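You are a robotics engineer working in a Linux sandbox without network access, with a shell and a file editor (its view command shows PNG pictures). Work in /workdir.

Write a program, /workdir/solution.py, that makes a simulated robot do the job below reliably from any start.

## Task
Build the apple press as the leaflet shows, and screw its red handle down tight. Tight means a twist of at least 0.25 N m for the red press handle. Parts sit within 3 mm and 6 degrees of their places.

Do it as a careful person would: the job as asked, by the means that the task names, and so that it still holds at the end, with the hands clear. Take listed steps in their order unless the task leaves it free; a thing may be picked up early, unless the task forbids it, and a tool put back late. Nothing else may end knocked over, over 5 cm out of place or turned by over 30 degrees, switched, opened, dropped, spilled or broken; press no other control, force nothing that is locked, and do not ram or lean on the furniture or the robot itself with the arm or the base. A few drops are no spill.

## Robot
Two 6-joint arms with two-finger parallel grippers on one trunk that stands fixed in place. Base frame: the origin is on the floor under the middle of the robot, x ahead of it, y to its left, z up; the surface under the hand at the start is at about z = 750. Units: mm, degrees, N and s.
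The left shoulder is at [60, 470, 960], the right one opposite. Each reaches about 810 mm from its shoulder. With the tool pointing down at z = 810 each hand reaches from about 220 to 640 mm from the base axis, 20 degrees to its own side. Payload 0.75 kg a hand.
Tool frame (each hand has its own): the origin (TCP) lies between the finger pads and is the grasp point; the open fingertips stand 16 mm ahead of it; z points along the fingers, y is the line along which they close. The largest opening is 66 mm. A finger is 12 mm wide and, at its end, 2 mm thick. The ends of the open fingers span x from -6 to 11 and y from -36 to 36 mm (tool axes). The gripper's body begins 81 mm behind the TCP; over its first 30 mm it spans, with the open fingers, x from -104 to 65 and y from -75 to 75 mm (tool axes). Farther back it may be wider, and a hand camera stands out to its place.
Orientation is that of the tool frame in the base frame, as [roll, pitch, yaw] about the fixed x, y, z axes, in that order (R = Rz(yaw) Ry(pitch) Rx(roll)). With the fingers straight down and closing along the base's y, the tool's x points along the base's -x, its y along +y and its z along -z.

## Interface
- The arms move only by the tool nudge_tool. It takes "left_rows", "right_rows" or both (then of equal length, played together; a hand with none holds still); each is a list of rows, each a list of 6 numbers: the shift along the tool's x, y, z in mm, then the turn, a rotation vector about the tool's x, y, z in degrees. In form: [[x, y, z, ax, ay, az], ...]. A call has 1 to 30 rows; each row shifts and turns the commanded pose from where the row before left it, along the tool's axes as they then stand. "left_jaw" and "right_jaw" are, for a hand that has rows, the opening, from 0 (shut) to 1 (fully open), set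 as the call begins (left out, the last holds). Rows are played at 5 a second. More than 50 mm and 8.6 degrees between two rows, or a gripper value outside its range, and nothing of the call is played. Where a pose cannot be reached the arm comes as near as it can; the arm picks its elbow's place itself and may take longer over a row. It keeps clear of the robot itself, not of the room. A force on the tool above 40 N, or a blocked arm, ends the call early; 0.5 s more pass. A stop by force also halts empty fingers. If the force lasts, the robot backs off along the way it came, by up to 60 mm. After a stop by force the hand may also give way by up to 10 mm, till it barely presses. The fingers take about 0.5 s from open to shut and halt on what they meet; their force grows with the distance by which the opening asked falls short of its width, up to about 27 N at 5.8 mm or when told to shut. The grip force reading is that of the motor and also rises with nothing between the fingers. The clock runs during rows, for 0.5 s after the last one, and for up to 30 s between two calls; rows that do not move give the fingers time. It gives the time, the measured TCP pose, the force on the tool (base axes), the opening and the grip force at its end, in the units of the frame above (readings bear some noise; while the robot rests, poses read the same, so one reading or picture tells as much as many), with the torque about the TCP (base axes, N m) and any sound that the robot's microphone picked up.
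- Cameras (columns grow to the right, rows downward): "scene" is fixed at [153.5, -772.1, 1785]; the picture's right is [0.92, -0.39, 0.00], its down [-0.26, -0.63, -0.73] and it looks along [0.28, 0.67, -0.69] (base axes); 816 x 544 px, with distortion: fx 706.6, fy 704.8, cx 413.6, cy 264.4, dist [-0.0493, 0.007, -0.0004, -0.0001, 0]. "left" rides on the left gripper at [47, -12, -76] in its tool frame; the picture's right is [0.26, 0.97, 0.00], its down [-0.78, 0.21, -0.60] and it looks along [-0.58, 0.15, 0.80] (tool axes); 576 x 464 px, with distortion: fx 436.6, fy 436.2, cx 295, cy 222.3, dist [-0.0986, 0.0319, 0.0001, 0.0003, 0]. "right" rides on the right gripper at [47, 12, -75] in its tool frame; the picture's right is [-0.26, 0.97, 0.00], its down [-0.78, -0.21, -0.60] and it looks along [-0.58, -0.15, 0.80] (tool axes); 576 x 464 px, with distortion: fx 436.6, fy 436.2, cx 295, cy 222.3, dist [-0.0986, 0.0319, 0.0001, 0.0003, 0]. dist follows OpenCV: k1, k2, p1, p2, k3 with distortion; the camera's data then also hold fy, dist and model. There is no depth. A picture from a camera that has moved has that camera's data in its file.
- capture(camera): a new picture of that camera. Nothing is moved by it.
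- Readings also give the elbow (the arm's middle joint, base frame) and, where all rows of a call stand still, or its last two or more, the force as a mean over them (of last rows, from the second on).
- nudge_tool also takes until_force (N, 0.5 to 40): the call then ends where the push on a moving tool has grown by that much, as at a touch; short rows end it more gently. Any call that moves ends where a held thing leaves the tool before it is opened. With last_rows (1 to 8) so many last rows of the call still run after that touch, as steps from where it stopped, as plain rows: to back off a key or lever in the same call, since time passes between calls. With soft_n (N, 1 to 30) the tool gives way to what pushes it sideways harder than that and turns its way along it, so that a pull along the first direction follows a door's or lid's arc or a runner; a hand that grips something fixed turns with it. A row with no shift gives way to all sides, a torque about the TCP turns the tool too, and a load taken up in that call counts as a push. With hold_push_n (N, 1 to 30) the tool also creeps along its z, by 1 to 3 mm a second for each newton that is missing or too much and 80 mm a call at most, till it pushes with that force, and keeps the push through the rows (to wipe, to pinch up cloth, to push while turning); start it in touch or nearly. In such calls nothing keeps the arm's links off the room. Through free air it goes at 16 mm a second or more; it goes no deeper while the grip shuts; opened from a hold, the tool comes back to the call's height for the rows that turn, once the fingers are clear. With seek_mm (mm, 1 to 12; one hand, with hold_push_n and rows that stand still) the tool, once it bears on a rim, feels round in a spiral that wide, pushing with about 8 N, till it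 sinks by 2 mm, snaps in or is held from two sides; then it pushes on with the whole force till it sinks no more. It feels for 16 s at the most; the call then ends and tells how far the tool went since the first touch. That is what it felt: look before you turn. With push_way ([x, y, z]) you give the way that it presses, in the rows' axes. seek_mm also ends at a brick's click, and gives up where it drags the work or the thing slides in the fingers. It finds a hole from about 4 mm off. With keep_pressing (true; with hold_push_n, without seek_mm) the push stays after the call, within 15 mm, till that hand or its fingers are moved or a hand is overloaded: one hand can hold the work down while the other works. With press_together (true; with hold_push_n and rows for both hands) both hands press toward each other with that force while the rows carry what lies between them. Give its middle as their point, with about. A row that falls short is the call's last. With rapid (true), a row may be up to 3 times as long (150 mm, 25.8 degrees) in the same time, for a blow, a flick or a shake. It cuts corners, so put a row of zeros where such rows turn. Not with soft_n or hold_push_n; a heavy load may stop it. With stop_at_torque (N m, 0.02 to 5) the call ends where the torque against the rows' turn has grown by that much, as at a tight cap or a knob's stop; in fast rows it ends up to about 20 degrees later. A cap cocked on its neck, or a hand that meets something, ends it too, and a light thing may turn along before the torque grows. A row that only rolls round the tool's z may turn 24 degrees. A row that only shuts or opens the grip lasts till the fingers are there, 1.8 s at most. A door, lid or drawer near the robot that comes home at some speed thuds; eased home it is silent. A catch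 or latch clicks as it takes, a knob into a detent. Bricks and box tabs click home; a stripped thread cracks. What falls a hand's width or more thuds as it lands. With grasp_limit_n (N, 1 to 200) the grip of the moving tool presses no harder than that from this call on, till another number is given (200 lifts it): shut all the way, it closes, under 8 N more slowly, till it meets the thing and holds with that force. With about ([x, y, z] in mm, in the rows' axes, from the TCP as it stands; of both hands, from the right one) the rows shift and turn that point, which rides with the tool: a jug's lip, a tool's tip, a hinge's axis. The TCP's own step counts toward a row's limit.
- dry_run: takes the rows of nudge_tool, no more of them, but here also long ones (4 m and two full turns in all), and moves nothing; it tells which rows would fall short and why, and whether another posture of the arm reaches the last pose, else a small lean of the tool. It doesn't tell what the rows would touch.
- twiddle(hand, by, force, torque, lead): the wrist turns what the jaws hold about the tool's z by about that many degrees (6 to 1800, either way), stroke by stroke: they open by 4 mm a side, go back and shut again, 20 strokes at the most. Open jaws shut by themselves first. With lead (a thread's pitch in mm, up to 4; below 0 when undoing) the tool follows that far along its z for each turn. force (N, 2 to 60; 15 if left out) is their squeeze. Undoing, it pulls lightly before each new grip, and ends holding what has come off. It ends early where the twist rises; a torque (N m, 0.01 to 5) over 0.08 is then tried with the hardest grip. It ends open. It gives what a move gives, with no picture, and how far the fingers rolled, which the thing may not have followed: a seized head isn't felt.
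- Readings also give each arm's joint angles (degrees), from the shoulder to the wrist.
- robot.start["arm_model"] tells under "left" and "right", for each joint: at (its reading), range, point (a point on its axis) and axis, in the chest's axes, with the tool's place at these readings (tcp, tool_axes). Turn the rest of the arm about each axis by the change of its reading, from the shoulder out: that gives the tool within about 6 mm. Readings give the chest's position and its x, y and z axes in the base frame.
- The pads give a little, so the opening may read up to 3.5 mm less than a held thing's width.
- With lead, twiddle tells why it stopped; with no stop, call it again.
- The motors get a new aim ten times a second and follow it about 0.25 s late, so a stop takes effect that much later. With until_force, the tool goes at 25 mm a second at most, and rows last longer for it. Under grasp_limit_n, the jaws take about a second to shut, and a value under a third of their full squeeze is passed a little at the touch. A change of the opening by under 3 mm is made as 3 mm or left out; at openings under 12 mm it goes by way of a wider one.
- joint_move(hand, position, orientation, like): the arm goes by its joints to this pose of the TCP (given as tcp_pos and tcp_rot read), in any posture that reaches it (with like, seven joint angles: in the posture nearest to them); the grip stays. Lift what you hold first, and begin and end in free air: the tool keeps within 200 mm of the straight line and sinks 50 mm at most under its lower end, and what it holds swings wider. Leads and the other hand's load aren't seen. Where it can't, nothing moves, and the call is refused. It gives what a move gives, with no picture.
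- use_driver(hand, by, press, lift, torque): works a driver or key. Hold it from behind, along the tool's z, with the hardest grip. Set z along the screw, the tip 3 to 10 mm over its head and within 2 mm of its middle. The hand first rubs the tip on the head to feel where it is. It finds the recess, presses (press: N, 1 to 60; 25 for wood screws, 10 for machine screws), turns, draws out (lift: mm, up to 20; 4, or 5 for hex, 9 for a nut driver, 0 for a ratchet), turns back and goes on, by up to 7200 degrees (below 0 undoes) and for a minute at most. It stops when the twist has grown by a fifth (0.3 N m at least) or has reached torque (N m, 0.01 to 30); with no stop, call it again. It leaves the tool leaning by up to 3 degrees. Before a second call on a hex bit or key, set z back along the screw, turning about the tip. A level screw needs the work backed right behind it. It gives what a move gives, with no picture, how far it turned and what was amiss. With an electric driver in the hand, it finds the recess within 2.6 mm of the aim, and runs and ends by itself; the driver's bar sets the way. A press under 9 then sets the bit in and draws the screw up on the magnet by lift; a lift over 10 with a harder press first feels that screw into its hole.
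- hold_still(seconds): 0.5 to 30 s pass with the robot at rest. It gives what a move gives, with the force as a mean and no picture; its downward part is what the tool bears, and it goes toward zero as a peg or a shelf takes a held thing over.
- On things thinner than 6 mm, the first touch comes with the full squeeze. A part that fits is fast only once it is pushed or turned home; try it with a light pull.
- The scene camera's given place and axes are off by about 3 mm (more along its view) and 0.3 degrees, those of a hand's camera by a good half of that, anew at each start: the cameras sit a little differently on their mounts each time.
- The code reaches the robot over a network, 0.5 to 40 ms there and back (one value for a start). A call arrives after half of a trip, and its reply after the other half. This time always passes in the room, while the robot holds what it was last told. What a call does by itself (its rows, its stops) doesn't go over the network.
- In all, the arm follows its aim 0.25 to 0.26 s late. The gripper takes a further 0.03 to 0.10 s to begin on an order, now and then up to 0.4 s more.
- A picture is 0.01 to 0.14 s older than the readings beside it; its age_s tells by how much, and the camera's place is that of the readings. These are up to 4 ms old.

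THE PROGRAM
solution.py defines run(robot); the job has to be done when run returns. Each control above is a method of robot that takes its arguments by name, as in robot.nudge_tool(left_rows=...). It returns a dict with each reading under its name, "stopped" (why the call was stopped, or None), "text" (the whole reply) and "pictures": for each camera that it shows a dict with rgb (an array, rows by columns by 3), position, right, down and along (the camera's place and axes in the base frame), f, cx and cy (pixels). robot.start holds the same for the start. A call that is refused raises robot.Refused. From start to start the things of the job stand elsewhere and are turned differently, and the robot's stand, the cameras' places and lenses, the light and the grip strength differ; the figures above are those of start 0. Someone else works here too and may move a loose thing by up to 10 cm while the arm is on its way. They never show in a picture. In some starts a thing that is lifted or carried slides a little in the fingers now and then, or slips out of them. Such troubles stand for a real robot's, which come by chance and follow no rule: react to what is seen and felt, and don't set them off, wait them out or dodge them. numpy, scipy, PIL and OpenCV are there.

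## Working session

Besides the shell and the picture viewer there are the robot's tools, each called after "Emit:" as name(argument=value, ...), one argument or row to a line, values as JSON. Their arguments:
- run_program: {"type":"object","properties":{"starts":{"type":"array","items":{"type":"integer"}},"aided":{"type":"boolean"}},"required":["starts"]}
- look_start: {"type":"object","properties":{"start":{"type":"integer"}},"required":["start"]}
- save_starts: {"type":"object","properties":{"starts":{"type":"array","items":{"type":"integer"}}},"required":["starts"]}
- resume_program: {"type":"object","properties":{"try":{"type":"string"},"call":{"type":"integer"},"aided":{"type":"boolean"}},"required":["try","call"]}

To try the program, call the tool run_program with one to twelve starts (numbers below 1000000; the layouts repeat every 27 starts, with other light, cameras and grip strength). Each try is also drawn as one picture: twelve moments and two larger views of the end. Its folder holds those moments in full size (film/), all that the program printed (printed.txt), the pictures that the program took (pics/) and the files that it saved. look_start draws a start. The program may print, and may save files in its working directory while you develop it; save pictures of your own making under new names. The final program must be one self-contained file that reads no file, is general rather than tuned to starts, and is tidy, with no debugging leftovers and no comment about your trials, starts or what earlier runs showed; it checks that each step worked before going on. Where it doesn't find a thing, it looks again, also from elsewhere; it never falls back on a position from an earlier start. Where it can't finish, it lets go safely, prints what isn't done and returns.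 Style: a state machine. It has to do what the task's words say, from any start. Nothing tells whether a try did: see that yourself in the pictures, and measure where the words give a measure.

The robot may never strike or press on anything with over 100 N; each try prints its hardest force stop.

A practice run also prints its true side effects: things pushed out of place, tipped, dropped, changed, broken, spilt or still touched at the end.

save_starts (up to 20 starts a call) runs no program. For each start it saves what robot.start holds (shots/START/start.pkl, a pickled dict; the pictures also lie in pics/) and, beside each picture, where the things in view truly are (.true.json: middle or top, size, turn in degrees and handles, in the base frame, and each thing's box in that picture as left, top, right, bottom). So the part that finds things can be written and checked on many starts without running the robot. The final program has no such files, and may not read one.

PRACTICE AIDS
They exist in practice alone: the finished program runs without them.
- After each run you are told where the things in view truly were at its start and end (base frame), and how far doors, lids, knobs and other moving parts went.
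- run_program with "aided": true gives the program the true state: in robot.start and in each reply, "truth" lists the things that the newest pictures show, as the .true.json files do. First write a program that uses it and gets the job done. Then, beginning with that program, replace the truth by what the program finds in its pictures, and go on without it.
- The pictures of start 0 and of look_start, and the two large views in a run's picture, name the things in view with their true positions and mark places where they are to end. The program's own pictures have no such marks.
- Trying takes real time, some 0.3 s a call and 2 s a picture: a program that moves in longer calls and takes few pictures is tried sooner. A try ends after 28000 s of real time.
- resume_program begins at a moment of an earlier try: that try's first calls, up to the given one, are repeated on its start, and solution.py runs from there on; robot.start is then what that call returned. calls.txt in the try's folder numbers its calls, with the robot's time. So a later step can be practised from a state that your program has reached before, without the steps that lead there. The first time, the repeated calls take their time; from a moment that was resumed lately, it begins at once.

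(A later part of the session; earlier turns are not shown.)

Emit:
run_program(
  starts=[103,104,105,106,107,108,109,110,111,112,113,114],
)

```text
start 103: the program ran to its end; ended at 1613 s after 1032 calls; force stops 0; side effects: none; picture: runs/030_start103/film.png
truly, at the start (base frame, mm): steel juice pan middle [620.0, 325.0, 772.0], turned -72.0 degrees; black slotted floor middle [382.0, 463.0, 777.0], turned 65.0 degrees; beech stave middle [363.0, -73.0, 807.0], turned 0.0 degrees; beech stave middle [363.0, -118.0, 807.0], turned 0.0 degrees; beech stave middle [363.0, -163.0, 807.0], turned 0.0 degrees; beech stave middle [363.0, -208.0, 807.0], turned 0.0 degrees; beech stave middle [363.0, -253.0, 807.0], turned 0.0 degrees; beech stave middle [363.0, -298.0, 807.0], turned 0.0 degrees; beech stave middle [418.0, -73.0, 807.0], turned 0.0 degrees; beech stave middle [418.0, -118.0, 807.0], turned 0.0 degrees; beech stave middle [418.0, -163.0, 807.0], turned 0.0 degrees; beech stave middle [418.0, -208.0, 807.0], turned 0.0 degrees; beech stave middle [418.0, -253.0, 807.0], turned 0.0 degrees; beech stave middle [418.0, -298.0, 807.0], turned 0.0 degrees; steel hoop middle [553.0, -139.0, 771.0], turned 94.0 degrees; green press piston middle [591.0, -333.0, 803.0], turned -18.0 degrees
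truly, at the end (base frame, mm): steel juice pan middle [519.0, 80.0, 802.0], turned -89.0 degrees; black slotted floor middle [533.0, 80.0, 811.0], turned -1.0 degrees; beech stave middle [578.0, 53.0, 841.0], turned -31.0 degrees; beech stave middle [532.0, 28.0, 841.0], turned 89.0 degrees; beech stave middle [585.0, 80.0, 841.0], turned -1.0 degrees; beech stave middle [533.0, 132.0, 841.0], turned 90.0 degrees; beech stave middle [558.0, 35.0, 841.0], turned -61.0 degrees; beech stave middle [578.0, 106.0, 841.0], turned 29.0 degrees; beech stave middle [481.0, 81.0, 841.0], turned 0.0 degrees; beech stave middle [488.0, 55.0, 841.0], turned 30.0 degrees; beech stave middle [506.0, 36.0, 841.0], turned 59.0 degrees; steel hoop middle [534.0, 80.0, 879.0], turned 89.0 degrees; green press piston middle [534.0, 80.0, 867.0], turned 13.0 degrees; brass thrust washer middle [533.0, 80.0, 912.0], turned 136.0 degrees; red press handle middle [533.0, 80.0, 932.0], turned 90.0 degrees
seated 18 troubles 1 real 3210 cpu 193

start 104: the program ran to its end; ended at 1514 s after 943 calls; force stops 0; side effects: none; picture: runs/030_start104/film.png
truly, at the start (base frame, mm): steel juice pan middle [633.0, 454.0, 772.0], turned 123.0 degrees; black slotted floor middle [382.0, 530.0, 777.0], turned 110.0 degrees; beech stave middle [363.0, 28.0, 807.0], turned 0.0 degrees; beech stave middle [363.0, -17.0, 807.0], turned 0.0 degrees; beech stave middle [363.0, -62.0, 807.0], turned 0.0 degrees; beech stave middle [363.0, -107.0, 807.0], turned 0.0 degrees; beech stave middle [363.0, -152.0, 807.0], turned 0.0 degrees; beech stave middle [363.0, -197.0, 807.0], turned 0.0 degrees; beech stave middle [418.0, 28.0, 807.0], turned 0.0 degrees; beech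 stave middle [418.0, -17.0, 807.0], turned 0.0 degrees; beech stave middle [418.0, -62.0, 807.0], turned 0.0 degrees; beech stave middle [418.0, -107.0, 807.0], turned 0.0 degrees; beech stave middle [418.0, -152.0, 807.0], turned 0.0 degrees; beech stave middle [418.0, -197.0, 807.0], turned 0.0 degrees; steel hoop middle [531.0, -16.0, 771.0], turned 17.0 degrees; green press piston middle [606.0, -224.0, 803.0], turned 63.0 degrees
truly, at the end (base frame, mm): steel juice pan middle [519.0, 181.0, 802.0], turned -92.0 degrees; black slotted floor middle [533.0, 181.0, 811.0], turned 90.0 degrees; beech stave middle [578.0, 207.0, 841.0], turned 30.0 degrees; beech stave middle [533.0, 128.0, 841.0], turned 90.0 degrees; beech stave middle [585.0, 181.0, 841.0], turned 0.0 degrees; beech stave middle [507.0, 136.0, 841.0], turned 60.0 degrees; beech stave middle [532.0, 232.0, 841.0], turned 90.0 degrees; beech stave middle [507.0, 225.0, 841.0], turned 120.0 degrees; beech stave middle [578.0, 155.0, 841.0], turned -30.0 degrees; beech stave middle [559.0, 135.0, 841.0], turned 120.0 degrees; beech stave middle [558.0, 226.0, 841.0], turned 60.0 degrees; beech stave middle [488.0, 154.0, 841.0], turned 30.0 degrees; beech stave middle [481.0, 180.0, 841.0], turned 0.0 degrees; steel hoop middle [533.0, 180.0, 879.0], turned 61.0 degrees; green press piston middle [533.0, 180.0, 867.0], turned 126.0 degrees; brass thrust washer middle [533.0, 181.0, 912.0], turned 95.0 degrees
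seated 18 troubles 1 real 3042 cpu 184

start 105: the program ran to its end; ended at 1460 s after 926 calls; force stops 0; side effects: none; picture: runs/030_start105/film.png
truly, at the start (base frame, mm): steel juice pan middle [560.0, 398.0, 772.0], turned -12.0 degrees; black slotted floor middle [336.0, 453.0, 777.0], turned -123.0 degrees; beech stave middle [313.0, -23.0, 807.0], turned 0.0 degrees; beech stave middle [313.0, -68.0, 807.0], turned 0.0 degrees; beech stave middle [313.0, -113.0, 807.0], turned 0.0 degrees; beech stave middle [313.0, -158.0, 807.0], turned 0.0 degrees; beech stave middle [313.0, -203.0, 807.0], turned 0.0 degrees; beech stave middle [313.0, -248.0, 807.0], turned 0.0 degrees; beech stave middle [368.0, -23.0, 807.0], turned 0.0 degrees; beech stave middle [368.0, -68.0, 807.0], turned 0.0 degrees; beech stave middle [368.0, -113.0, 807.0], turned 0.0 degrees; beech stave middle [368.0, -158.0, 807.0], turned 0.0 degrees; beech stave middle [368.0, -203.0, 807.0], turned 0.0 degrees; beech stave middle [368.0, -248.0, 807.0], turned 0.0 degrees; steel hoop middle [459.0, -84.0, 771.0], turned -177.0 degrees; green press piston middle [523.0, -278.0, 803.0], turned -134.0 degrees
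truly, at the end (base frame, mm): steel juice pan middle [469.0, 130.0, 802.0], turned -90.0 degrees; black slotted floor middle [483.0, 131.0, 811.0], turned -180.0 degrees; beech stave middle [483.0, 78.0, 841.0], turned 90.0 degrees; beech stave middle [528.0, 157.0, 841.0], turned 30.0 degrees; beech stave middle [509.0, 175.0, 841.0], turned 60.0 degrees; beech stave middle [431.0, 131.0, 841.0], turned 0.0 degrees; beech stave middle [457.0, 175.0, 841.0], turned 120.0 degrees; beech stave middle [535.0, 131.0, 841.0], turned 0.0 degrees; beech stave middle [509.0, 86.0, 841.0], turned 120.0 degrees; beech stave middle [457.0, 85.0, 841.0], turned 60.0 degrees; beech stave middle [483.0, 182.0, 841.0], turned 90.0 degrees; beech stave middle [438.0, 157.0, 841.0], turned -30.0 degrees; beech stave middle [438.0, 105.0, 841.0], turned 30.0 degrees; steel hoop middle [483.0, 129.0, 879.0], turned -162.0 degrees; green press piston middle [484.0, 130.0, 867.0], turned -71.0 degrees; brass thrust washer middle [484.0, 130.0, 912.0], turned 168.0 degrees
seated 18 troubles 0 real 2976 cpu 170

start 106: the program ran to its end; ended at 1475 s after 950 calls; force stops 0; side effects: none; picture: runs/030_start106/film.png
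truly, at the start (base frame, mm): steel juice pan middle [581.0, 358.0, 772.0], turned 150.0 degrees; black slotted floor middle [325.0, 526.0, 777.0], turned -33.0 degrees; beech stave middle [313.0, -22.0, 807.0], turned 0.0 degrees; beech stave middle [313.0, -67.0, 807.0], turned 0.0 degrees; beech stave middle [313.0, -112.0, 807.0], turned 0.0 degrees; beech stave middle [313.0, -157.0, 807.0], turned 0.0 degrees; beech stave middle [313.0, -202.0, 807.0], turned 0.0 degrees; beech stave middle [313.0, -247.0, 807.0], turned 0.0 degrees; beech stave middle [368.0, -22.0, 807.0], turned 0.0 degrees; beech stave middle [368.0, -67.0, 807.0], turned 0.0 degrees; beech stave middle [368.0, -112.0, 807.0], turned 0.0 degrees; beech stave middle [368.0, -157.0, 807.0], turned 0.0 degrees; beech stave middle [368.0, -202.0, 807.0], turned 0.0 degrees; beech stave middle [368.0, -247.0, 807.0], turned 0.0 degrees; steel hoop middle [502.0, -74.0, 771.0], turned 180.0 degrees; green press piston middle [488.0, -304.0, 801.0], turned -167.0 degrees
truly, at the end (base frame, mm): steel juice pan middle [469.0, 130.0, 802.0], turned -90.0 degrees; black slotted floor middle [483.0, 130.0, 811.0], turned -1.0 degrees; beech stave middle [528.0, 104.0, 841.0], turned -31.0 degrees; beech stave middle [509.0, 85.0, 841.0], turned 119.0 degrees; beech stave middle [535.0, 130.0, 841.0], turned -1.0 degrees; beech stave middle [509.0, 175.0, 841.0], turned 59.0 degrees; beech stave middle [484.0, 183.0, 841.0], turned 89.0 degrees; beech stave middle [482.0, 79.0, 841.0], turned 89.0 degrees; beech stave middle [528.0, 156.0, 841.0], turned 29.0 degrees; beech stave middle [456.0, 86.0, 841.0], turned 59.0 degrees; beech stave middle [431.0, 131.0, 841.0], turned -1.0 degrees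; beech stave middle [457.0, 176.0, 841.0], turned 120.0 degrees; beech stave middle [438.0, 105.0, 841.0], turned 29.0 degrees; steel hoop middle [482.0, 130.0, 879.0], turned 159.0 degrees; green press piston middle [484.0, 131.0, 867.0], turned -42.0 degrees; brass thrust washer middle [483.0, 130.0, 912.0], turned 15.0 degrees
seated 18 troubles 0 real 3075 cpu 173

start 107: the program ran to its end; ended at 1761 s after 1121 calls; force stops 0; side effects: none; picture: runs/030_start107/film.png
truly, at the start (base frame, mm): steel juice pan middle [585.0, 352.0, 772.0], turned -81.0 degrees; black slotted floor middle [413.0, 533.0, 777.0], turned 176.0 degrees; beech stave middle [363.0, -23.0, 807.0], turned 0.0 degrees; beech stave middle [363.0, -68.0, 807.0], turned 0.0 degrees; beech stave middle [363.0, -113.0, 807.0], turned 0.0 degrees; beech stave middle [363.0, -158.0, 807.0], turned 0.0 degrees; beech stave middle [363.0, -203.0, 807.0], turned 0.0 degrees; beech stave middle [363.0, -248.0, 807.0], turned 0.0 degrees; beech stave middle [418.0, -23.0, 807.0], turned 0.0 degrees; beech stave middle [418.0, -68.0, 807.0], turned 0.0 degrees; beech stave middle [418.0, -113.0, 807.0], turned 0.0 degrees; beech stave middle [418.0, -158.0, 807.0], turned 0.0 degrees; beech stave middle [418.0, -203.0, 807.0], turned 0.0 degrees; beech stave middle [418.0, -248.0, 807.0], turned 0.0 degrees; steel hoop middle [521.0, -45.0, 771.0], turned 175.0 degrees; green press piston middle [490.0, -270.0, 803.0], turned 71.0 degrees
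truly, at the end (base frame, mm): steel juice pan middle [519.0, 130.0, 802.0], turned -89.0 degrees; black slotted floor middle [532.0, 131.0, 811.0], turned 179.0 degrees; beech stave middle [578.0, 156.0, 841.0], turned 29.0 degrees; beech stave middle [557.0, 85.0, 841.0], turned -61.0 degrees; beech stave middle [532.0, 79.0, 841.0], turned 89.0 degrees; beech stave middle [487.0, 105.0, 841.0], turned 29.0 degrees; beech stave middle [507.0, 176.0, 841.0], turned 120.0 degrees; beech stave middle [533.0, 183.0, 841.0], turned 89.0 degrees; beech stave middle [577.0, 104.0, 841.0], turned -31.0 degrees; beech stave middle [584.0, 130.0, 841.0], turned -1.0 degrees; beech stave middle [506.0, 86.0, 841.0], turned 59.0 degrees; beech stave middle [488.0, 157.0, 841.0], turned -31.0 degrees; beech stave middle [481.0, 131.0, 841.0], turned -1.0 degrees; beech stave middle [559.0, 175.0, 841.0], turned 59.0 degrees; steel hoop middle [532.0, 132.0, 879.0], turned 175.0 degrees; green press piston middle [533.0, 131.0, 867.0], turned 130.0 degrees
seated 18 troubles 10 real 3515 cpu 245

start 108: the program ran to its end; ended at 1512 s after 964 calls; force stops 0; side effects: none; picture: runs/030_start108/film.png
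truly, at the start (base frame, mm): steel juice pan middle [638.0, 454.0, 772.0], turned 136.0 degrees; black slotted floor middle [373.0, 553.0, 777.0], turned 38.0 degrees; beech stave middle [363.0, 27.0, 807.0], turned 0.0 degrees; beech stave middle [363.0, -18.0, 807.0], turned 0.0 degrees; beech stave middle [363.0, -63.0, 807.0], turned 0.0 degrees; beech stave middle [363.0, -108.0, 807.0], turned 0.0 degrees; beech stave middle [363.0, -153.0, 807.0], turned 0.0 degrees; beech stave middle [363.0, -198.0, 807.0], turned 0.0 degrees; beech stave middle [418.0, 27.0, 807.0], turned 0.0 degrees; beech stave middle [418.0, -18.0, 807.0], turned 0.0 degrees; beech stave middle [418.0, -63.0, 807.0], turned 0.0 degrees; beech stave middle [418.0, -108.0, 807.0], turned 0.0 degrees; beech stave middle [418.0, -153.0, 807.0], turned 0.0 degrees; beech stave middle [418.0, -198.0, 807.0], turned 0.0 degrees; steel hoop middle [572.0, -34.0, 771.0], turned 60.0 degrees; green press piston middle [508.0, -188.0, 803.0], turned -165.0 degrees
truly, at the end (base frame, mm): steel juice pan middle [519.0, 180.0, 802.0], turned -90.0 degrees; black slotted floor middle [533.0, 180.0, 811.0], turned -1.0 degrees; beech stave middle [578.0, 154.0, 841.0], turned -31.0 degrees; beech stave middle [533.0, 128.0, 841.0], turned 89.0 degrees; beech stave middle [585.0, 180.0, 841.0], turned -1.0 degrees; beech stave middle [507.0, 136.0, 841.0], turned 59.0 degrees; beech stave middle [534.0, 232.0, 841.0], turned 89.0 degrees; beech stave middle [508.0, 225.0, 841.0], turned -61.0 degrees; beech stave middle [578.0, 206.0, 841.0], turned 29.0 degrees; beech stave middle [559.0, 135.0, 841.0], turned 119.0 degrees; beech stave middle [560.0, 225.0, 841.0], turned 59.0 degrees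; beech stave middle [488.0, 155.0, 841.0], turned 29.0 degrees; beech stave middle [489.0, 207.0, 841.0], turned -31.0 degrees; beech stave middle [481.0, 181.0, 841.0], turned -1.0 degrees; steel hoop middle [534.0, 179.0, 879.0], turned 162.0 degrees; green press piston middle [534.0, 180.0, 867.0], turned -107.0 degrees
seated 18 troubles 1 real 3143 cpu 189

start 109: the program ran to its end; ended at 1389 s after 869 calls; force stops 0; side effects: none; picture: runs/030_start109/film.png
truly, at the start (base frame, mm): steel juice pan middle [494.0, 430.0, 772.0], turned -90.0 degrees; black slotted floor middle [460.0, 602.0, 777.0], turned -177.0 degrees; beech stave middle [313.0, 78.0, 807.0], turned 0.0 degrees; beech stave middle [313.0, 33.0, 807.0], turned 0.0 degrees; beech stave middle [313.0, -12.0, 807.0], turned 0.0 degrees; beech stave middle [313.0, -57.0, 807.0], turned 0.0 degrees; beech stave middle [313.0, -102.0, 807.0], turned 0.0 degrees; beech stave middle [313.0, -147.0, 807.0], turned 0.0 degrees; beech stave middle [368.0, 78.0, 807.0], turned 0.0 degrees; beech stave middle [368.0, 33.0, 807.0], turned 0.0 degrees; beech stave middle [368.0, -12.0, 807.0], turned 0.0 degrees; beech stave middle [368.0, -57.0, 807.0], turned 0.0 degrees; beech stave middle [368.0, -102.0, 807.0], turned 0.0 degrees; beech stave middle [368.0, -147.0, 807.0], turned 0.0 degrees; steel hoop middle [509.0, 33.0, 771.0], turned -8.0 degrees; green press piston middle [473.0, -208.0, 800.0], turned 7.0 degrees
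truly, at the end (base frame, mm): steel juice pan middle [469.0, 230.0, 802.0], turned -90.0 degrees; black slotted floor middle [483.0, 230.0, 811.0], turned 179.0 degrees; beech stave middle [482.0, 178.0, 841.0], turned 89.0 degrees; beech stave middle [528.0, 256.0, 841.0], turned 29.0 degrees; beech stave middle [508.0, 185.0, 841.0], turned 119.0 degrees; beech stave middle [456.0, 186.0, 841.0], turned 59.0 degrees; beech stave middle [438.0, 205.0, 841.0], turned 29.0 degrees; beech stave middle [431.0, 231.0, 841.0], turned -1.0 degrees; beech stave middle [527.0, 204.0, 841.0], turned -31.0 degrees; beech stave middle [535.0, 230.0, 841.0], turned -1.0 degrees; beech stave middle [510.0, 275.0, 841.0], turned 59.0 degrees; beech stave middle [484.0, 282.0, 841.0], turned 89.0 degrees; beech stave middle [458.0, 276.0, 841.0], turned 119.0 degrees; beech stave middle [438.0, 257.0, 841.0], turned -31.0 degrees; steel hoop middle [483.0, 230.0, 879.0], turned -21.0 degrees; green press piston middle [483.0, 230.0, 867.0], turned 91.0 degrees
seated 18 troubles 2 real 2769 cpu 164

start 110: the program ran to its end; ended at 1440 s after 934 calls; force stops 0; side effects: none; picture: runs/030_start110/film.png
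truly, at the start (base frame, mm): steel juice pan middle [612.0, 458.0, 772.0], turned -109.0 degrees; black slotted floor middle [386.0, 516.0, 777.0], turned 156.0 degrees; beech stave middle [363.0, 27.0, 807.0], turned 0.0 degrees; beech stave middle [363.0, -18.0, 807.0], turned 0.0 degrees; beech stave middle [363.0, -63.0, 807.0], turned 0.0 degrees; beech stave middle [363.0, -108.0, 807.0], turned 0.0 degrees; beech stave middle [363.0, -153.0, 807.0], turned 0.0 degrees; beech stave middle [363.0, -198.0, 807.0], turned 0.0 degrees; beech stave middle [418.0, 27.0, 807.0], turned 0.0 degrees; beech stave middle [418.0, -18.0, 807.0], turned 0.0 degrees; beech stave middle [418.0, -63.0, 807.0], turned 0.0 degrees; beech stave middle [418.0, -108.0, 807.0], turned 0.0 degrees; beech stave middle [418.0, -153.0, 807.0], turned 0.0 degrees; beech stave middle [418.0, -198.0, 807.0], turned 0.0 degrees; steel hoop middle [510.0, -40.0, 771.0], turned 83.0 degrees; green press piston middle [550.0, -190.0, 803.0], turned -153.0 degrees
truly, at the end (base frame, mm): steel juice pan middle [520.0, 180.0, 802.0], turned -90.0 degrees; black slotted floor middle [533.0, 180.0, 811.0], turned 89.0 degrees; beech stave middle [578.0, 205.0, 841.0], turned 29.0 degrees; beech stave middle [532.0, 128.0, 841.0], turned 89.0 degrees; beech stave middle [585.0, 179.0, 841.0], turned -1.0 degrees; beech stave middle [559.0, 225.0, 841.0], turned 60.0 degrees; beech stave middle [534.0, 232.0, 841.0], turned 90.0 degrees; beech stave middle [508.0, 225.0, 841.0], turned 119.0 degrees; beech stave middle [578.0, 153.0, 841.0], turned -31.0 degrees; beech stave middle [506.0, 135.0, 841.0], turned 59.0 degrees; beech stave middle [487.0, 155.0, 841.0], turned 29.0 degrees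; beech stave middle [488.0, 207.0, 841.0], turned -31.0 degrees; beech stave middle [481.0, 181.0, 841.0], turned -1.0 degrees; steel hoop middle [533.0, 179.0, 879.0], turned 107.0 degrees; green press piston middle [533.0, 180.0, 867.0], turned -120.0 degrees; brass thrust washer middle [533.0, 180.0, 912.0], turned 3.0 degrees
seated 18 troubles 0 real 2973 cpu 161

start 111: the program ran to its end; ended at 1568 s after 992 calls; force stops 0; side effects: none; picture: runs/030_start111/film.png
truly, at the start (base frame, mm): steel juice pan middle [494.0, 280.0, 772.0], turned -90.0 degrees; black slotted floor middle [419.0, 486.0, 777.0], turned 158.0 degrees; beech stave middle [313.0, -72.0, 807.0], turned 0.0 degrees; beech stave middle [313.0, -117.0, 807.0], turned 0.0 degrees; beech stave middle [313.0, -162.0, 807.0], turned 0.0 degrees; beech stave middle [313.0, -207.0, 807.0], turned 0.0 degrees; beech stave middle [313.0, -252.0, 807.0], turned 0.0 degrees; beech stave middle [313.0, -297.0, 807.0], turned 0.0 degrees; beech stave middle [368.0, -72.0, 807.0], turned 0.0 degrees; beech stave middle [368.0, -117.0, 807.0], turned 0.0 degrees; beech stave middle [368.0, -162.0, 807.0], turned 0.0 degrees; beech stave middle [368.0, -207.0, 807.0], turned 0.0 degrees; beech stave middle [368.0, -252.0, 807.0], turned 0.0 degrees; beech stave middle [368.0, -297.0, 807.0], turned 0.0 degrees; steel hoop middle [518.0, -100.0, 771.0], turned -90.0 degrees; green press piston middle [462.0, -327.0, 803.0], turned 8.0 degrees
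truly, at the end (base frame, mm): steel juice pan middle [469.0, 80.0, 802.0], turned -91.0 degrees; black slotted floor middle [483.0, 80.0, 811.0], turned 90.0 degrees; beech stave middle [483.0, 28.0, 841.0], turned 90.0 degrees; beech stave middle [528.0, 106.0, 841.0], turned 29.0 degrees; beech stave middle [431.0, 81.0, 841.0], turned 0.0 degrees; beech stave middle [438.0, 55.0, 841.0], turned 30.0 degrees; beech stave middle [509.0, 35.0, 841.0], turned -61.0 degrees; beech stave middle [535.0, 80.0, 841.0], turned 0.0 degrees; beech stave middle [457.0, 36.0, 841.0], turned 60.0 degrees; beech stave middle [458.0, 125.0, 841.0], turned 120.0 degrees; beech stave middle [484.0, 132.0, 841.0], turned 89.0 degrees; beech stave middle [509.0, 125.0, 841.0], turned 59.0 degrees; steel hoop middle [483.0, 80.0, 879.0], turned -70.0 degrees; green press piston middle [483.0, 80.0, 867.0], turned 90.0 degrees; brass thrust washer middle [483.0, 80.0, 912.0], turned -117.0 degrees; red press handle middle [483.0, 80.0, 932.0], turned 152.0 degrees
seated 18 troubles 0 real 3245 cpu 190

start 112: the program ran to its end; ended at 1340 s after 853 calls; force stops 0; side effects: none; picture: runs/030_start112/film.png
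truly, at the start (base frame, mm): steel juice pan middle [570.0, 438.0, 772.0], turned -16.0 degrees; black slotted floor middle [408.0, 659.0, 776.0], turned -158.0 degrees; beech stave middle [363.0, 78.0, 807.0], turned 0.0 degrees; beech stave middle [363.0, 33.0, 807.0], turned 0.0 degrees; beech stave middle [363.0, -12.0, 807.0], turned 0.0 degrees; beech stave middle [363.0, -57.0, 807.0], turned 0.0 degrees; beech stave middle [363.0, -102.0, 807.0], turned 0.0 degrees; beech stave middle [363.0, -147.0, 807.0], turned 0.0 degrees; beech stave middle [418.0, 78.0, 807.0], turned 0.0 degrees; beech stave middle [418.0, 33.0, 807.0], turned 0.0 degrees; beech stave middle [418.0, -12.0, 807.0], turned 0.0 degrees; beech stave middle [418.0, -57.0, 807.0], turned 0.0 degrees; beech stave middle [418.0, -102.0, 807.0], turned 0.0 degrees; beech stave middle [418.0, -147.0, 807.0], turned 0.0 degrees; steel hoop middle [542.0, -10.0, 771.0], turned -54.0 degrees; green press piston middle [513.0, -182.0, 803.0], turned -159.0 degrees
truly, at the end (base frame, mm): steel juice pan middle [519.0, 230.0, 802.0], turned -89.0 degrees; black slotted floor middle [533.0, 230.0, 811.0], turned 90.0 degrees; beech stave middle [559.0, 185.0, 841.0], turned -60.0 degrees; beech stave middle [585.0, 230.0, 841.0], turned 0.0 degrees; beech stave middle [559.0, 275.0, 841.0], turned 60.0 degrees; beech stave middle [533.0, 178.0, 841.0], turned 90.0 degrees; beech stave middle [488.0, 204.0, 841.0], turned 30.0 degrees; beech stave middle [481.0, 230.0, 841.0], turned 0.0 degrees; beech stave middle [578.0, 204.0, 841.0], turned -30.0 degrees; beech stave middle [578.0, 256.0, 841.0], turned 30.0 degrees; beech stave middle [507.0, 185.0, 841.0], turned 60.0 degrees; beech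 stave middle [533.0, 282.0, 841.0], turned 90.0 degrees; beech stave middle [507.0, 275.0, 841.0], turned 120.0 degrees; beech stave middle [488.0, 256.0, 841.0], turned -30.0 degrees; steel hoop middle [533.0, 229.0, 879.0], turned -28.0 degrees; green press piston middle [534.0, 231.0, 867.0], turned -93.0 degrees
seated 18 troubles 0 real 2753 cpu 164

start 113: the program ran to its end; ended at 1464 s after 937 calls; force stops 0; side effects: none; picture: runs/030_start113/film.png
truly, at the start (base frame, mm): steel juice pan middle [610.0, 394.0, 772.0], turned 13.0 degrees; black slotted floor middle [392.0, 437.0, 777.0], turned 28.0 degrees; beech stave middle [363.0, 27.0, 807.0], turned 0.0 degrees; beech stave middle [363.0, -18.0, 807.0], turned 0.0 degrees; beech stave middle [363.0, -63.0, 807.0], turned 0.0 degrees; beech stave middle [363.0, -108.0, 807.0], turned 0.0 degrees; beech stave middle [363.0, -153.0, 807.0], turned 0.0 degrees; beech stave middle [363.0, -198.0, 807.0], turned 0.0 degrees; beech stave middle [418.0, 27.0, 807.0], turned 0.0 degrees; beech stave middle [418.0, -18.0, 807.0], turned 0.0 degrees; beech stave middle [418.0, -63.0, 807.0], turned 0.0 degrees; beech stave middle [418.0, -108.0, 807.0], turned 0.0 degrees; beech stave middle [418.0, -153.0, 807.0], turned 0.0 degrees; beech stave middle [418.0, -198.0, 807.0], turned 0.0 degrees; steel hoop middle [568.0, 0.0, 771.0], turned -90.0 degrees; green press piston middle [613.0, -158.0, 803.0], turned 77.0 degrees
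truly, at the end (base frame, mm): steel juice pan middle [519.0, 180.0, 802.0], turned -89.0 degrees; black slotted floor middle [533.0, 180.0, 811.0], turned 0.0 degrees; beech stave middle [578.0, 207.0, 841.0], turned 31.0 degrees; beech stave middle [578.0, 155.0, 841.0], turned -30.0 degrees; beech stave middle [534.0, 128.0, 841.0], turned 91.0 degrees; beech stave middle [558.0, 226.0, 841.0], turned 61.0 degrees; beech stave middle [532.0, 232.0, 841.0], turned 90.0 degrees; beech stave middle [507.0, 225.0, 841.0], turned 120.0 degrees; beech stave middle [585.0, 181.0, 841.0], turned 1.0 degrees; beech stave middle [507.0, 135.0, 841.0], turned 60.0 degrees; beech stave middle [488.0, 154.0, 841.0], turned 31.0 degrees; beech stave middle [488.0, 206.0, 841.0], turned -30.0 degrees; beech stave middle [481.0, 180.0, 841.0], turned 0.0 degrees; steel hoop middle [533.0, 179.0, 879.0], turned 0.0 degrees; green press piston middle [533.0, 180.0, 867.0], turned 136.0 degrees; brass thrust washer middle [533.0, 180.0, 912.0], turned -178.0 degrees
seated 18 troubles 1 real 3091 cpu 175

start 114: the program ran to its end; ended at 1513 s after 948 calls; force stops 0; side effects: none; picture: runs/030_start114/film.png
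truly, at the start (base frame, mm): steel juice pan middle [544.0, 380.0, 772.0], turned -90.0 degrees; black slotted floor middle [410.0, 578.0, 777.0], turned -38.0 degrees; beech stave middle [363.0, 27.0, 807.0], turned 0.0 degrees; beech stave middle [363.0, -18.0, 807.0], turned 0.0 degrees; beech stave middle [363.0, -63.0, 807.0], turned 0.0 degrees; beech stave middle [363.0, -108.0, 807.0], turned 0.0 degrees; beech stave middle [363.0, -153.0, 807.0], turned 0.0 degrees; beech stave middle [363.0, -198.0, 807.0], turned 0.0 degrees; beech stave middle [418.0, 27.0, 807.0], turned 0.0 degrees; beech stave middle [418.0, -18.0, 807.0], turned 0.0 degrees; beech stave middle [418.0, -63.0, 807.0], turned 0.0 degrees; beech stave middle [418.0, -108.0, 807.0], turned 0.0 degrees; beech stave middle [418.0, -153.0, 807.0], turned 0.0 degrees; beech stave middle [418.0, -198.0, 807.0], turned 0.0 degrees; steel hoop middle [568.0, 0.0, 771.0], turned -90.0 degrees; green press piston middle [513.0, -153.0, 803.0], turned 81.0 degrees
truly, at the end (base frame, mm): steel juice pan middle [519.0, 181.0, 802.0], turned -92.0 degrees; black slotted floor middle [533.0, 180.0, 811.0], turned -90.0 degrees; beech stave middle [578.0, 206.0, 841.0], turned 30.0 degrees; beech stave middle [533.0, 128.0, 841.0], turned 90.0 degrees; beech stave middle [585.0, 180.0, 841.0], turned 0.0 degrees; beech stave middle [559.0, 225.0, 841.0], turned 60.0 degrees; beech stave middle [533.0, 232.0, 841.0], turned 90.0 degrees; beech stave middle [506.0, 225.0, 841.0], turned 120.0 degrees; beech stave middle [578.0, 154.0, 841.0], turned -30.0 degrees; beech stave middle [559.0, 135.0, 841.0], turned 120.0 degrees; beech stave middle [507.0, 135.0, 841.0], turned 60.0 degrees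; beech stave middle [488.0, 154.0, 841.0], turned 30.0 degrees; beech stave middle [481.0, 180.0, 841.0], turned 0.0 degrees; steel hoop middle [532.0, 180.0, 879.0], turned -100.0 degrees; green press piston middle [532.0, 181.0, 867.0], turned 146.0 degrees; brass thrust washer middle [533.0, 180.0, 912.0], turned 123.0 degrees
seated 18 troubles 1 real 2990 cpu 200
```

```bash
cd /workdir; for s in $(seq 103 114); do echo "--- $s"; grep PRINT runs/030_start$s/log.txt | cut -c1-140; grep "roll " runs/030_start$s/log.txt | tail -1; grep "handle z" runs/030_start$s/log.txt | tail -1; done; ls runs/030_start107 | grep -v "^cp_\|^ov_"; ls runs/030_start107/film
```

```text
--- 103
[191] PRINT approach: no free way for the left arm
[1032] PRINT The press is built and its handle is tight.
[1025]   roll 116 119 twist 0.68
[1026]   handle z 155.5 yaw -94
--- 104
[603] PRINT approach: the hoop is not where it was
[943] PRINT The press is built and its handle is tight.
[936]   roll 49 52 twist 0.65
[937]   handle z 155.6 yaw -109
--- 105
[926] PRINT The press is built and its handle is tight.
[919]   roll 45 48 twist 0.71
[920]   handle z 155.4 yaw -22
--- 106
[950] PRINT The press is built and its handle is tight.
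[943]   roll 30 33 twist 0.76
[944]   handle z 155.6 yaw 172
--- 107
[66] PRINT align: the held pan is not seen
[87] PRINT align: the held pan is not seen
[95] PRINT align: the held pan is not seen
[119] PRINT approach: the pan is not where it was
[132] PRINT approach: the pan is not where it was
[139] PRINT approach: the pan is not where it was
[146] PRINT approach: the pan is not where it was
[192] PRINT approach: the floor is not where it was
[209] PRINT carry: the left arm was stopped: stopped in row 6 (left hand): the held thing left the tool; the commanded pose is now the measu
[246] PRINT lower: the floor is held up 85 mm over its place
[1119] PRINT The press is built and its handle is tight.
[1112]   roll -37 -34 twist 0.76
[1113]   handle z 155.8 yaw 64
--- 108
[711] PRINT grasp: the piston has left the fingers
[964] PRINT The press is built and its handle is tight.
[957]   roll 91 94 twist 0.64
[958]   handle z 155.6 yaw -61
--- 109
[262] PRINT lower: the stave is held up 18 mm over its place
[685] PRINT approach: the handle is not where it was
[867] PRINT The press is built and its handle is tight.
[861]   roll 95 98 twist 0.65
[862]   handle z 155.5 yaw -154
--- 110
[934] PRINT The press is built and its handle is tight.
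[927]   roll 78 81 twist 0.63
[928]   handle z 155.3 yaw 132
--- 111
[992] PRINT The press is built and its handle is tight.
[985]   roll 50 53 twist 0.63
[986]   handle z 155.4 yaw -31
--- 112
[853] PRINT The press is built and its handle is tight.
[846]   roll 57 60 twist 0.71
[847]   handle z 155.4 yaw -22
--- 113
[610] PRINT approach: the hoop is not where it was
[937] PRINT The press is built and its handle is tight.
[930]   roll 102 105 twist 0.69
[931]   handle z 155.9 yaw 108
--- 114
[727] PRINT check: the washer is not in its place
[946] PRINT The press is built and its handle is tight.
[939]   roll 34 37 twist 0.67
[940]   handle z 155.5 yaw 175
calls.txt
film
film.png
log.txt
pics
printed.txt
solution.py
start.pkl
00_0s.png
01_76s.png
02_118s.png
03_186s.png
04_293s.png
05_451s.png
06_619s.png
07_846s.png
08_1040s.png
09_1282s.png
10_1502s.png
11_1761s.png
```

View /workdir/runs/030_start107/film.png

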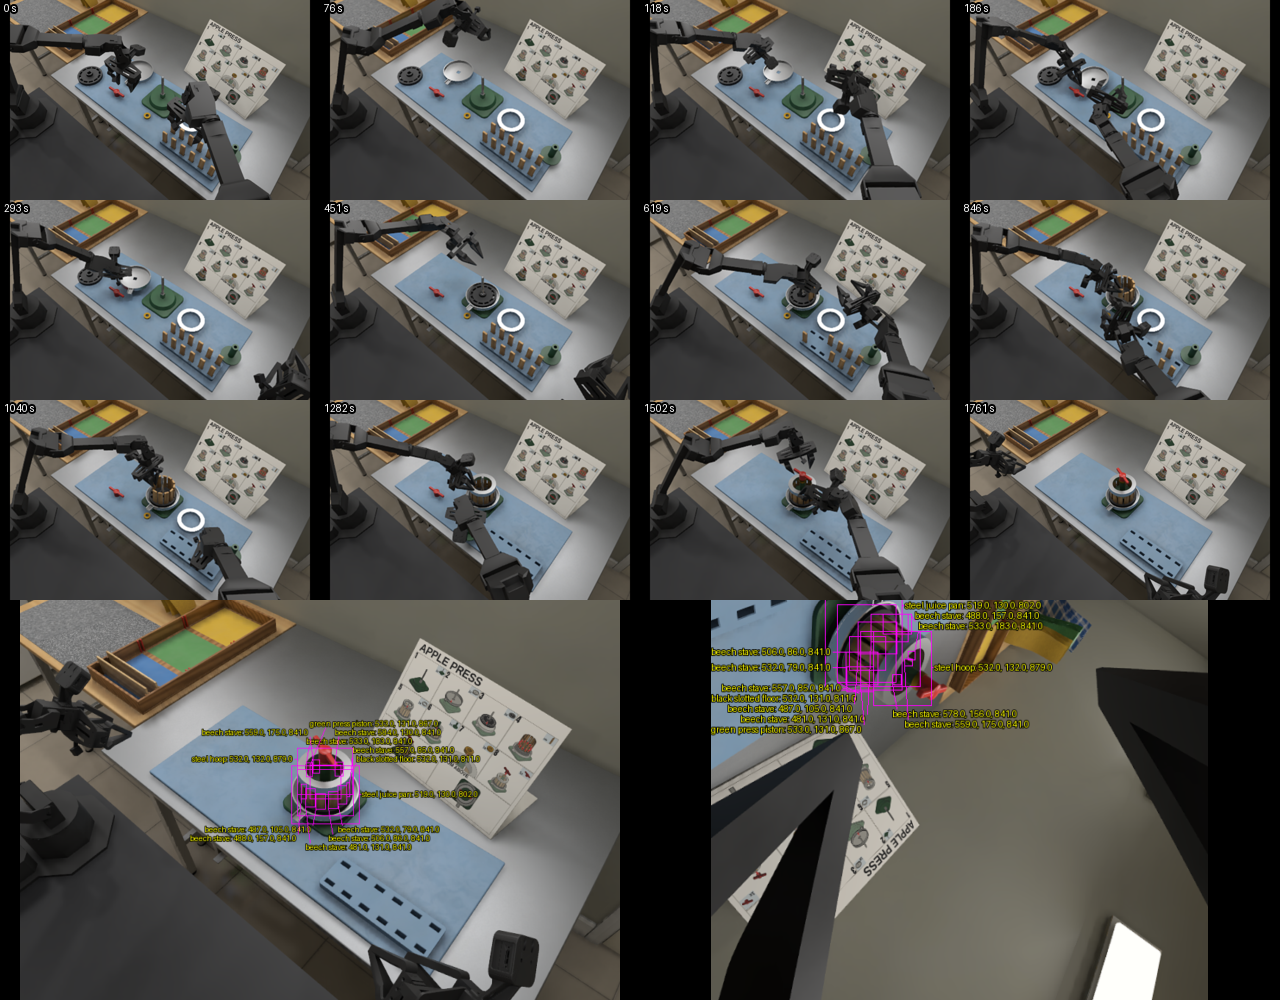

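```bash
cd /workdir; cat lg.sh; ./lg.sh 030_start107 36 160 150 | grep -v "swing\|jaws\|see . \(rack\|stand\)" | head -130
```

```text
#!/bin/bash
# lg.sh RUN from to [width]
awk -v a=$2 -v b=$3 '{n=substr($1,2,length($1)-2)+0; if (n>=a && n<=b) print}' /workdir/runs/$1/log.txt | grep -v "None {.stops so" | sed -E 's/\[ +/[/g; s/  +/ /g; s/\. / /g; s/\.\]/]/g' | cut -c1-${4:-150}
[43] found r rack n164 s0.69 [377.6 -129.3 765.9] yaw -179.3 tilt 0.2
[43] shifted rack [4 -9.9 -0 0.2 0 5.2]
[47] left [-0.73 0.27 -1.85 0.13 1.11 -0.02] [0.18 0.29 0.32 0.12 0.17 0.29] [-1.26 3.16 0.25 -0.29 0.14 0.13]
[47] right [-0.67 -0.71 0.7 4.72 1.03 0.96] [0.18 0.25 0.28 0.13 0.14 0.27] [-1.34 0.44 -1.08 -0.03 0.02 0.03]
[47] cpu 26
[47] == choose seated 0 t 114.2
[47] == inspect seated 0 t 114.2
[50] see l handle nothing
[50] found l pan n393 s0.84 [603.2 344 766.1] yaw -172.9 tilt 0.4
[50] == found seated 0 t 117.9
[50] == plan seated 0 t 117.9
[50] move left pan at [603 344 766] w4 lean 32 merit 7.2 final True rest 0 to [521 138 796] [1 54 60 -24 87 -45] [-22 44 71 -30 81 -59]
[50] == approach seated 0 t 117.9
[55] see l pan n111 s0.92 u12 d163 OK off [0.8 -6.7 0.6 -0.2 0.2 -0 ] sd [2.4 2.1 1.2 0.4 0.4 0.3]
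[55] see l handle nothing
[55] == grasp seated 0 t 128.1
[57] glide l miss [0 -1.3 2 ] [-0.1 -0.2 -0.2] F [7 0 -2] w39.9
[58] glide l miss [-1.4 0.7 -1.5] [-0.3 -0.1 0.1] F [2 0 1] w39.9
[59] glide l miss [-0.1 0.3 -1.5] [-0.1 0.1 0.1] F [-3 0 1] w39.9
[61] glide l miss [1.4 -2.5 1.6] [-0.6 0 0.6] F [0 1 -5] w3.3
[61] == carry seated 0 t 136.4
[61] follow l pan n12 from [544 396 828] to [470 196 982] zmax 982 xmin 470
[62] == post seated 0 t 140.4
[64] == align seated 0 t 146.5
[66] see r pan n307 s0.29 u12 d198 BAD off [6.7 1.7 1.1 1.5 -3.7 -0.9] sd [6.9 4 9.6 6 6 5 ]
[66] PRINT align: the held pan is not seen
[66] == recover seated 0 t 147.5
[66] == persist seated 0 t 147.5
[67] == redirect seated 0 t 149.0
[67] onward final True rest 0 to [521 138 796]
[67] == carry seated 0 t 149.0
[67] follow l pan n1 from [472 192 981] to [470 195 982] zmax 982 xmin 470
[68] == post seated 0 t 150.0
[70] == align seated 0 t 155.3
[72] found r pan n343 s0.69 [525.1 142.7 951 ] yaw 177.9 tilt 1.5
[72] shifted pan [-2.7 -6.4 -9.8 -0.9 -1.1 -2.6]
[72] == redirect seated 0 t 156.3
[72] onward final True rest 0 to [524 136 796]
[72] == carry seated 0 t 156.3
[72] follow l pan n1 from [471 195 984] to [467 185 989] zmax 989 xmin 467
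[73] == post seated 0 t 157.9
[75] == align seated 0 t 163.8
[77] found r pan n310 s0.72 [522.4 139.5 962 ] yaw -178.6 tilt 1.8
[77] shifted pan [1.7 -3.1 3.1 -1 -0.8 0.8]
[77] == redirect seated 0 t 164.8
[77] onward final True rest 0 to [525 135 796]
[77] == carry seated 0 t 164.8
[77] follow l pan n1 from [467 186 990] to [471 182 985] zmax 985 xmin 471
[78] == post seated 0 t 166.3
[80] == align seated 0 t 174.3
[82] found r pan n326 s0.80 [522.6 129.6 963.2] yaw 179.9 tilt 0.7
[82] shifted pan [6.1 3.6 4.5 1 -0.3 -0.5]
[82] == redirect seated 0 t 175.3
[82] onward final False rest 0 to [531 317 765]
[82] == carry seated 0 t 175.3
[82] follow l pan n13 from [474 181 985] to [463 338 811] zmax 984 xmin 463
[83] == post seated 0 t 182.4
[85] == align seated 0 t 186.0
[87] see r pan n360 s0.35 u15 d390 BAD off [1.4 -2.2 1.2 -1.1 -0 -2.9] sd [1.1 1.2 1.2 0.4 0.4 2.1]
[87] PRINT align: the held pan is not seen
[87] == recover seated 0 t 187.0
[87] == persist seated 0 t 187.0
[88] == redirect seated 0 t 188.3
[88] onward final False rest 0 to [531 317 765]
[88] == carry seated 0 t 188.3
[88] == post seated 0 t 188.3
[89] == align seated 0 t 192.3
[91] see r pan n337 s0.62 u24 d408 OK off [-12.1 -12.2 -6.2 -1.4 1.2 11.8] sd [5.8 3.7 8.2 5.6 5.7 5 ]
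[91] shifted pan [-11.9 -11.7 -5.4 -1.5 1.1 11.7]
[91] see r handle n89 s0.43 u13 d327 BAD off [1.3 5.7 0.1 -0.1 -0.4 0.4] sd [1.9 2 0.7 0.3 0.3 0.5]
[91] found r handle n85 s0.91 [412.1 336.4 764.9] yaw 92.5 tilt 0.1
[91] == redirect seated 0 t 193.3
[91] onward final False rest 0 to [532 316 765]
[91] == carry seated 0 t 193.3
[91] follow l pan n1 from [461 339 808] to [462 336 816] zmax 816 xmin 462
[92] == post seated 0 t 196.0
[93] == align seated 0 t 198.7
[95] see r pan n369 s0.32 u16 d392 BAD off [2.2 -1.4 -0.6 -0.6 -0.6 -0.3] sd [1.1 0.8 0.9 0.3 0.4 0.4]
[95] PRINT align: the held pan is not seen
[95] == recover seated 0 t 199.7
[95] == persist seated 0 t 199.7
[96] == redirect seated 0 t 201.0
[96] onward final False rest 0 to [532 316 764]
[96] == carry seated 0 t 201.0
[96] == post seated 0 t 201.0
[101] == align seated 0 t 208.7
[103] see r pan n334 s0.61 u2 d390 OK off [3.2 3.3 -0.6 0.4 -0.1 -2.4] sd [6.2 3.5 8.2 5.9 5.3 4.7]
[103] shifted pan [3.2 3.2 -0.6 0.4 -0.1 -2.4]
[103] see r handle n96 s0.93 u4 d316 OK off [0.1 -0.1 0.2 -0.2 -0.3 -0.4] sd [0.8 0.9 0.7 0.3 0.3 0.4]
[104] glide l miss [0.3 0.3 -0.2] [0 -0.1 -0 ] F [4 0 -5] w3.0
[104] == lower seated 0 t 211.1
[105] glide l miss [0.7 0.5 0.9] [-0 -0.2 0.1] F [2 1 -1] w3.0
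[106] glide l miss [-0 0.4 -0.8] [0.1 0.1 0.2] F [-1 -1 -1] w3.0
[107] glide l miss [-0.3 0.4 -0.1] [0.3 0.1 0.2] push3 F [0 0 4] w3.0
[107] height -0.3
[107] == release seated 0 t 214.5
[108] glide l miss [-0.2 -0 0 ] [-0 0.1 0.1] F [0 1 -3] w3.0
[110] glide l miss [-1.2 2 -0.1] [0.3 -0.1 -0.6] F [0 0 -2] w12.9
[110] == check seated 0 t 218.9
[112] found r pan n379 s0.76 [522.2 311.1 765.6] yaw -154.1 tilt 0.3
[112] shifted pan [6.4 -1.1 0.9 -0.1 0.3 -3.8]
[112] placed [6.4 -1.1 0.9 -0.1 0.3 -3.8]
[112] == inspect seated 0 t 219.9
[116] found l stand n39 s0.95 [529.4 116.2 764.1] yaw -4.7 tilt 0.3
[116] shifted stand [0.7 -17.5 -0.1 0 0 -4.7]
[116] see l handle n91 s0.19 u2 d240 BAD off [-0.9 -1.5 -0.1 -0.1 0.1 -0.2] sd [1.2 1.2 0.8 0.4 0.3 0.4]
[116] found l handle n75 s0.95 [430.6 325.8 766.4] yaw 87.1 tilt 5.1
[116] see l pan n406 s0.22 u12 d260 BAD off [0.8 3.5 1.1 0.6 0.1 -1 ] sd [1.3 1.4 0.9 0.4 0.4 0.4]
[116] found l pan n398 s0.80 [535.1 293.2 765.4] yaw -158.1 tilt 0.2
[116] == found seated 0 t 224.0
[116] == plan seated 0 t 224.0
[116] move left pan at [535 293 765] w4 lean 32 merit 6.9 final True rest 0 to [528 117 795] [-6 36 99 -44 24 -111] [-24 47 65 -28 47 -124]
[116] == approach seated 0 t 224.0
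[119] see l pan n121 s0.27 u5 d181 BAD off [0.3 -0.8 -0.1 0.6 0.1 0.1] sd [1 1.1 0.7 0.3 0.3 0.3]
[119] PRINT approach: the pan is not where it was
[119] == recover seated 0 t 232.5
[119] == inspect seated 0 t 232.5
[122] found l stand n188 s0.82 [525 125.5 764.3] yaw -3.7 tilt 0.4
[122] shifted stand [-4.1 8.3 -0.2 -0 0 0.9]
[122] see l handle n93 s0.89 u74 d297 BAD off [5.7 5.3 -1.5 2.4 1.2 -0.6] sd [0.9 1.2 1 0.7 0.6 0.3]
[122] found l handle n92 s0.95 [422.2 333 764.9] yaw 87.8 tilt 0.1
[122] found l pan n370 s0.83 [530.2 301.9 765.1] yaw -156.7 tilt 0.1
[122] == found seated 0 t 235.2
[122] == plan seated 0 t 235.2
[122] move left pan at [530 302 765] w4 lean 32 merit 6.8 final True rest 0 to [525 125 794] [-28 28 114 54 37 69] [-41 31 95 40 41 100]
[122] == approach seated 0 t 235.2
[132] see l pan n142 s0.32 u13 d182 BAD off [-1.6 0.9 0.9 0.6 0.6 -0.3] sd [0.9 0.9 0.8 0.3 0.3 0.3]
[132] PRINT approach: the pan is not where it was
[132] == recover seated 0 t 252.7
[132] == inspect seated 0 t 252.7
```

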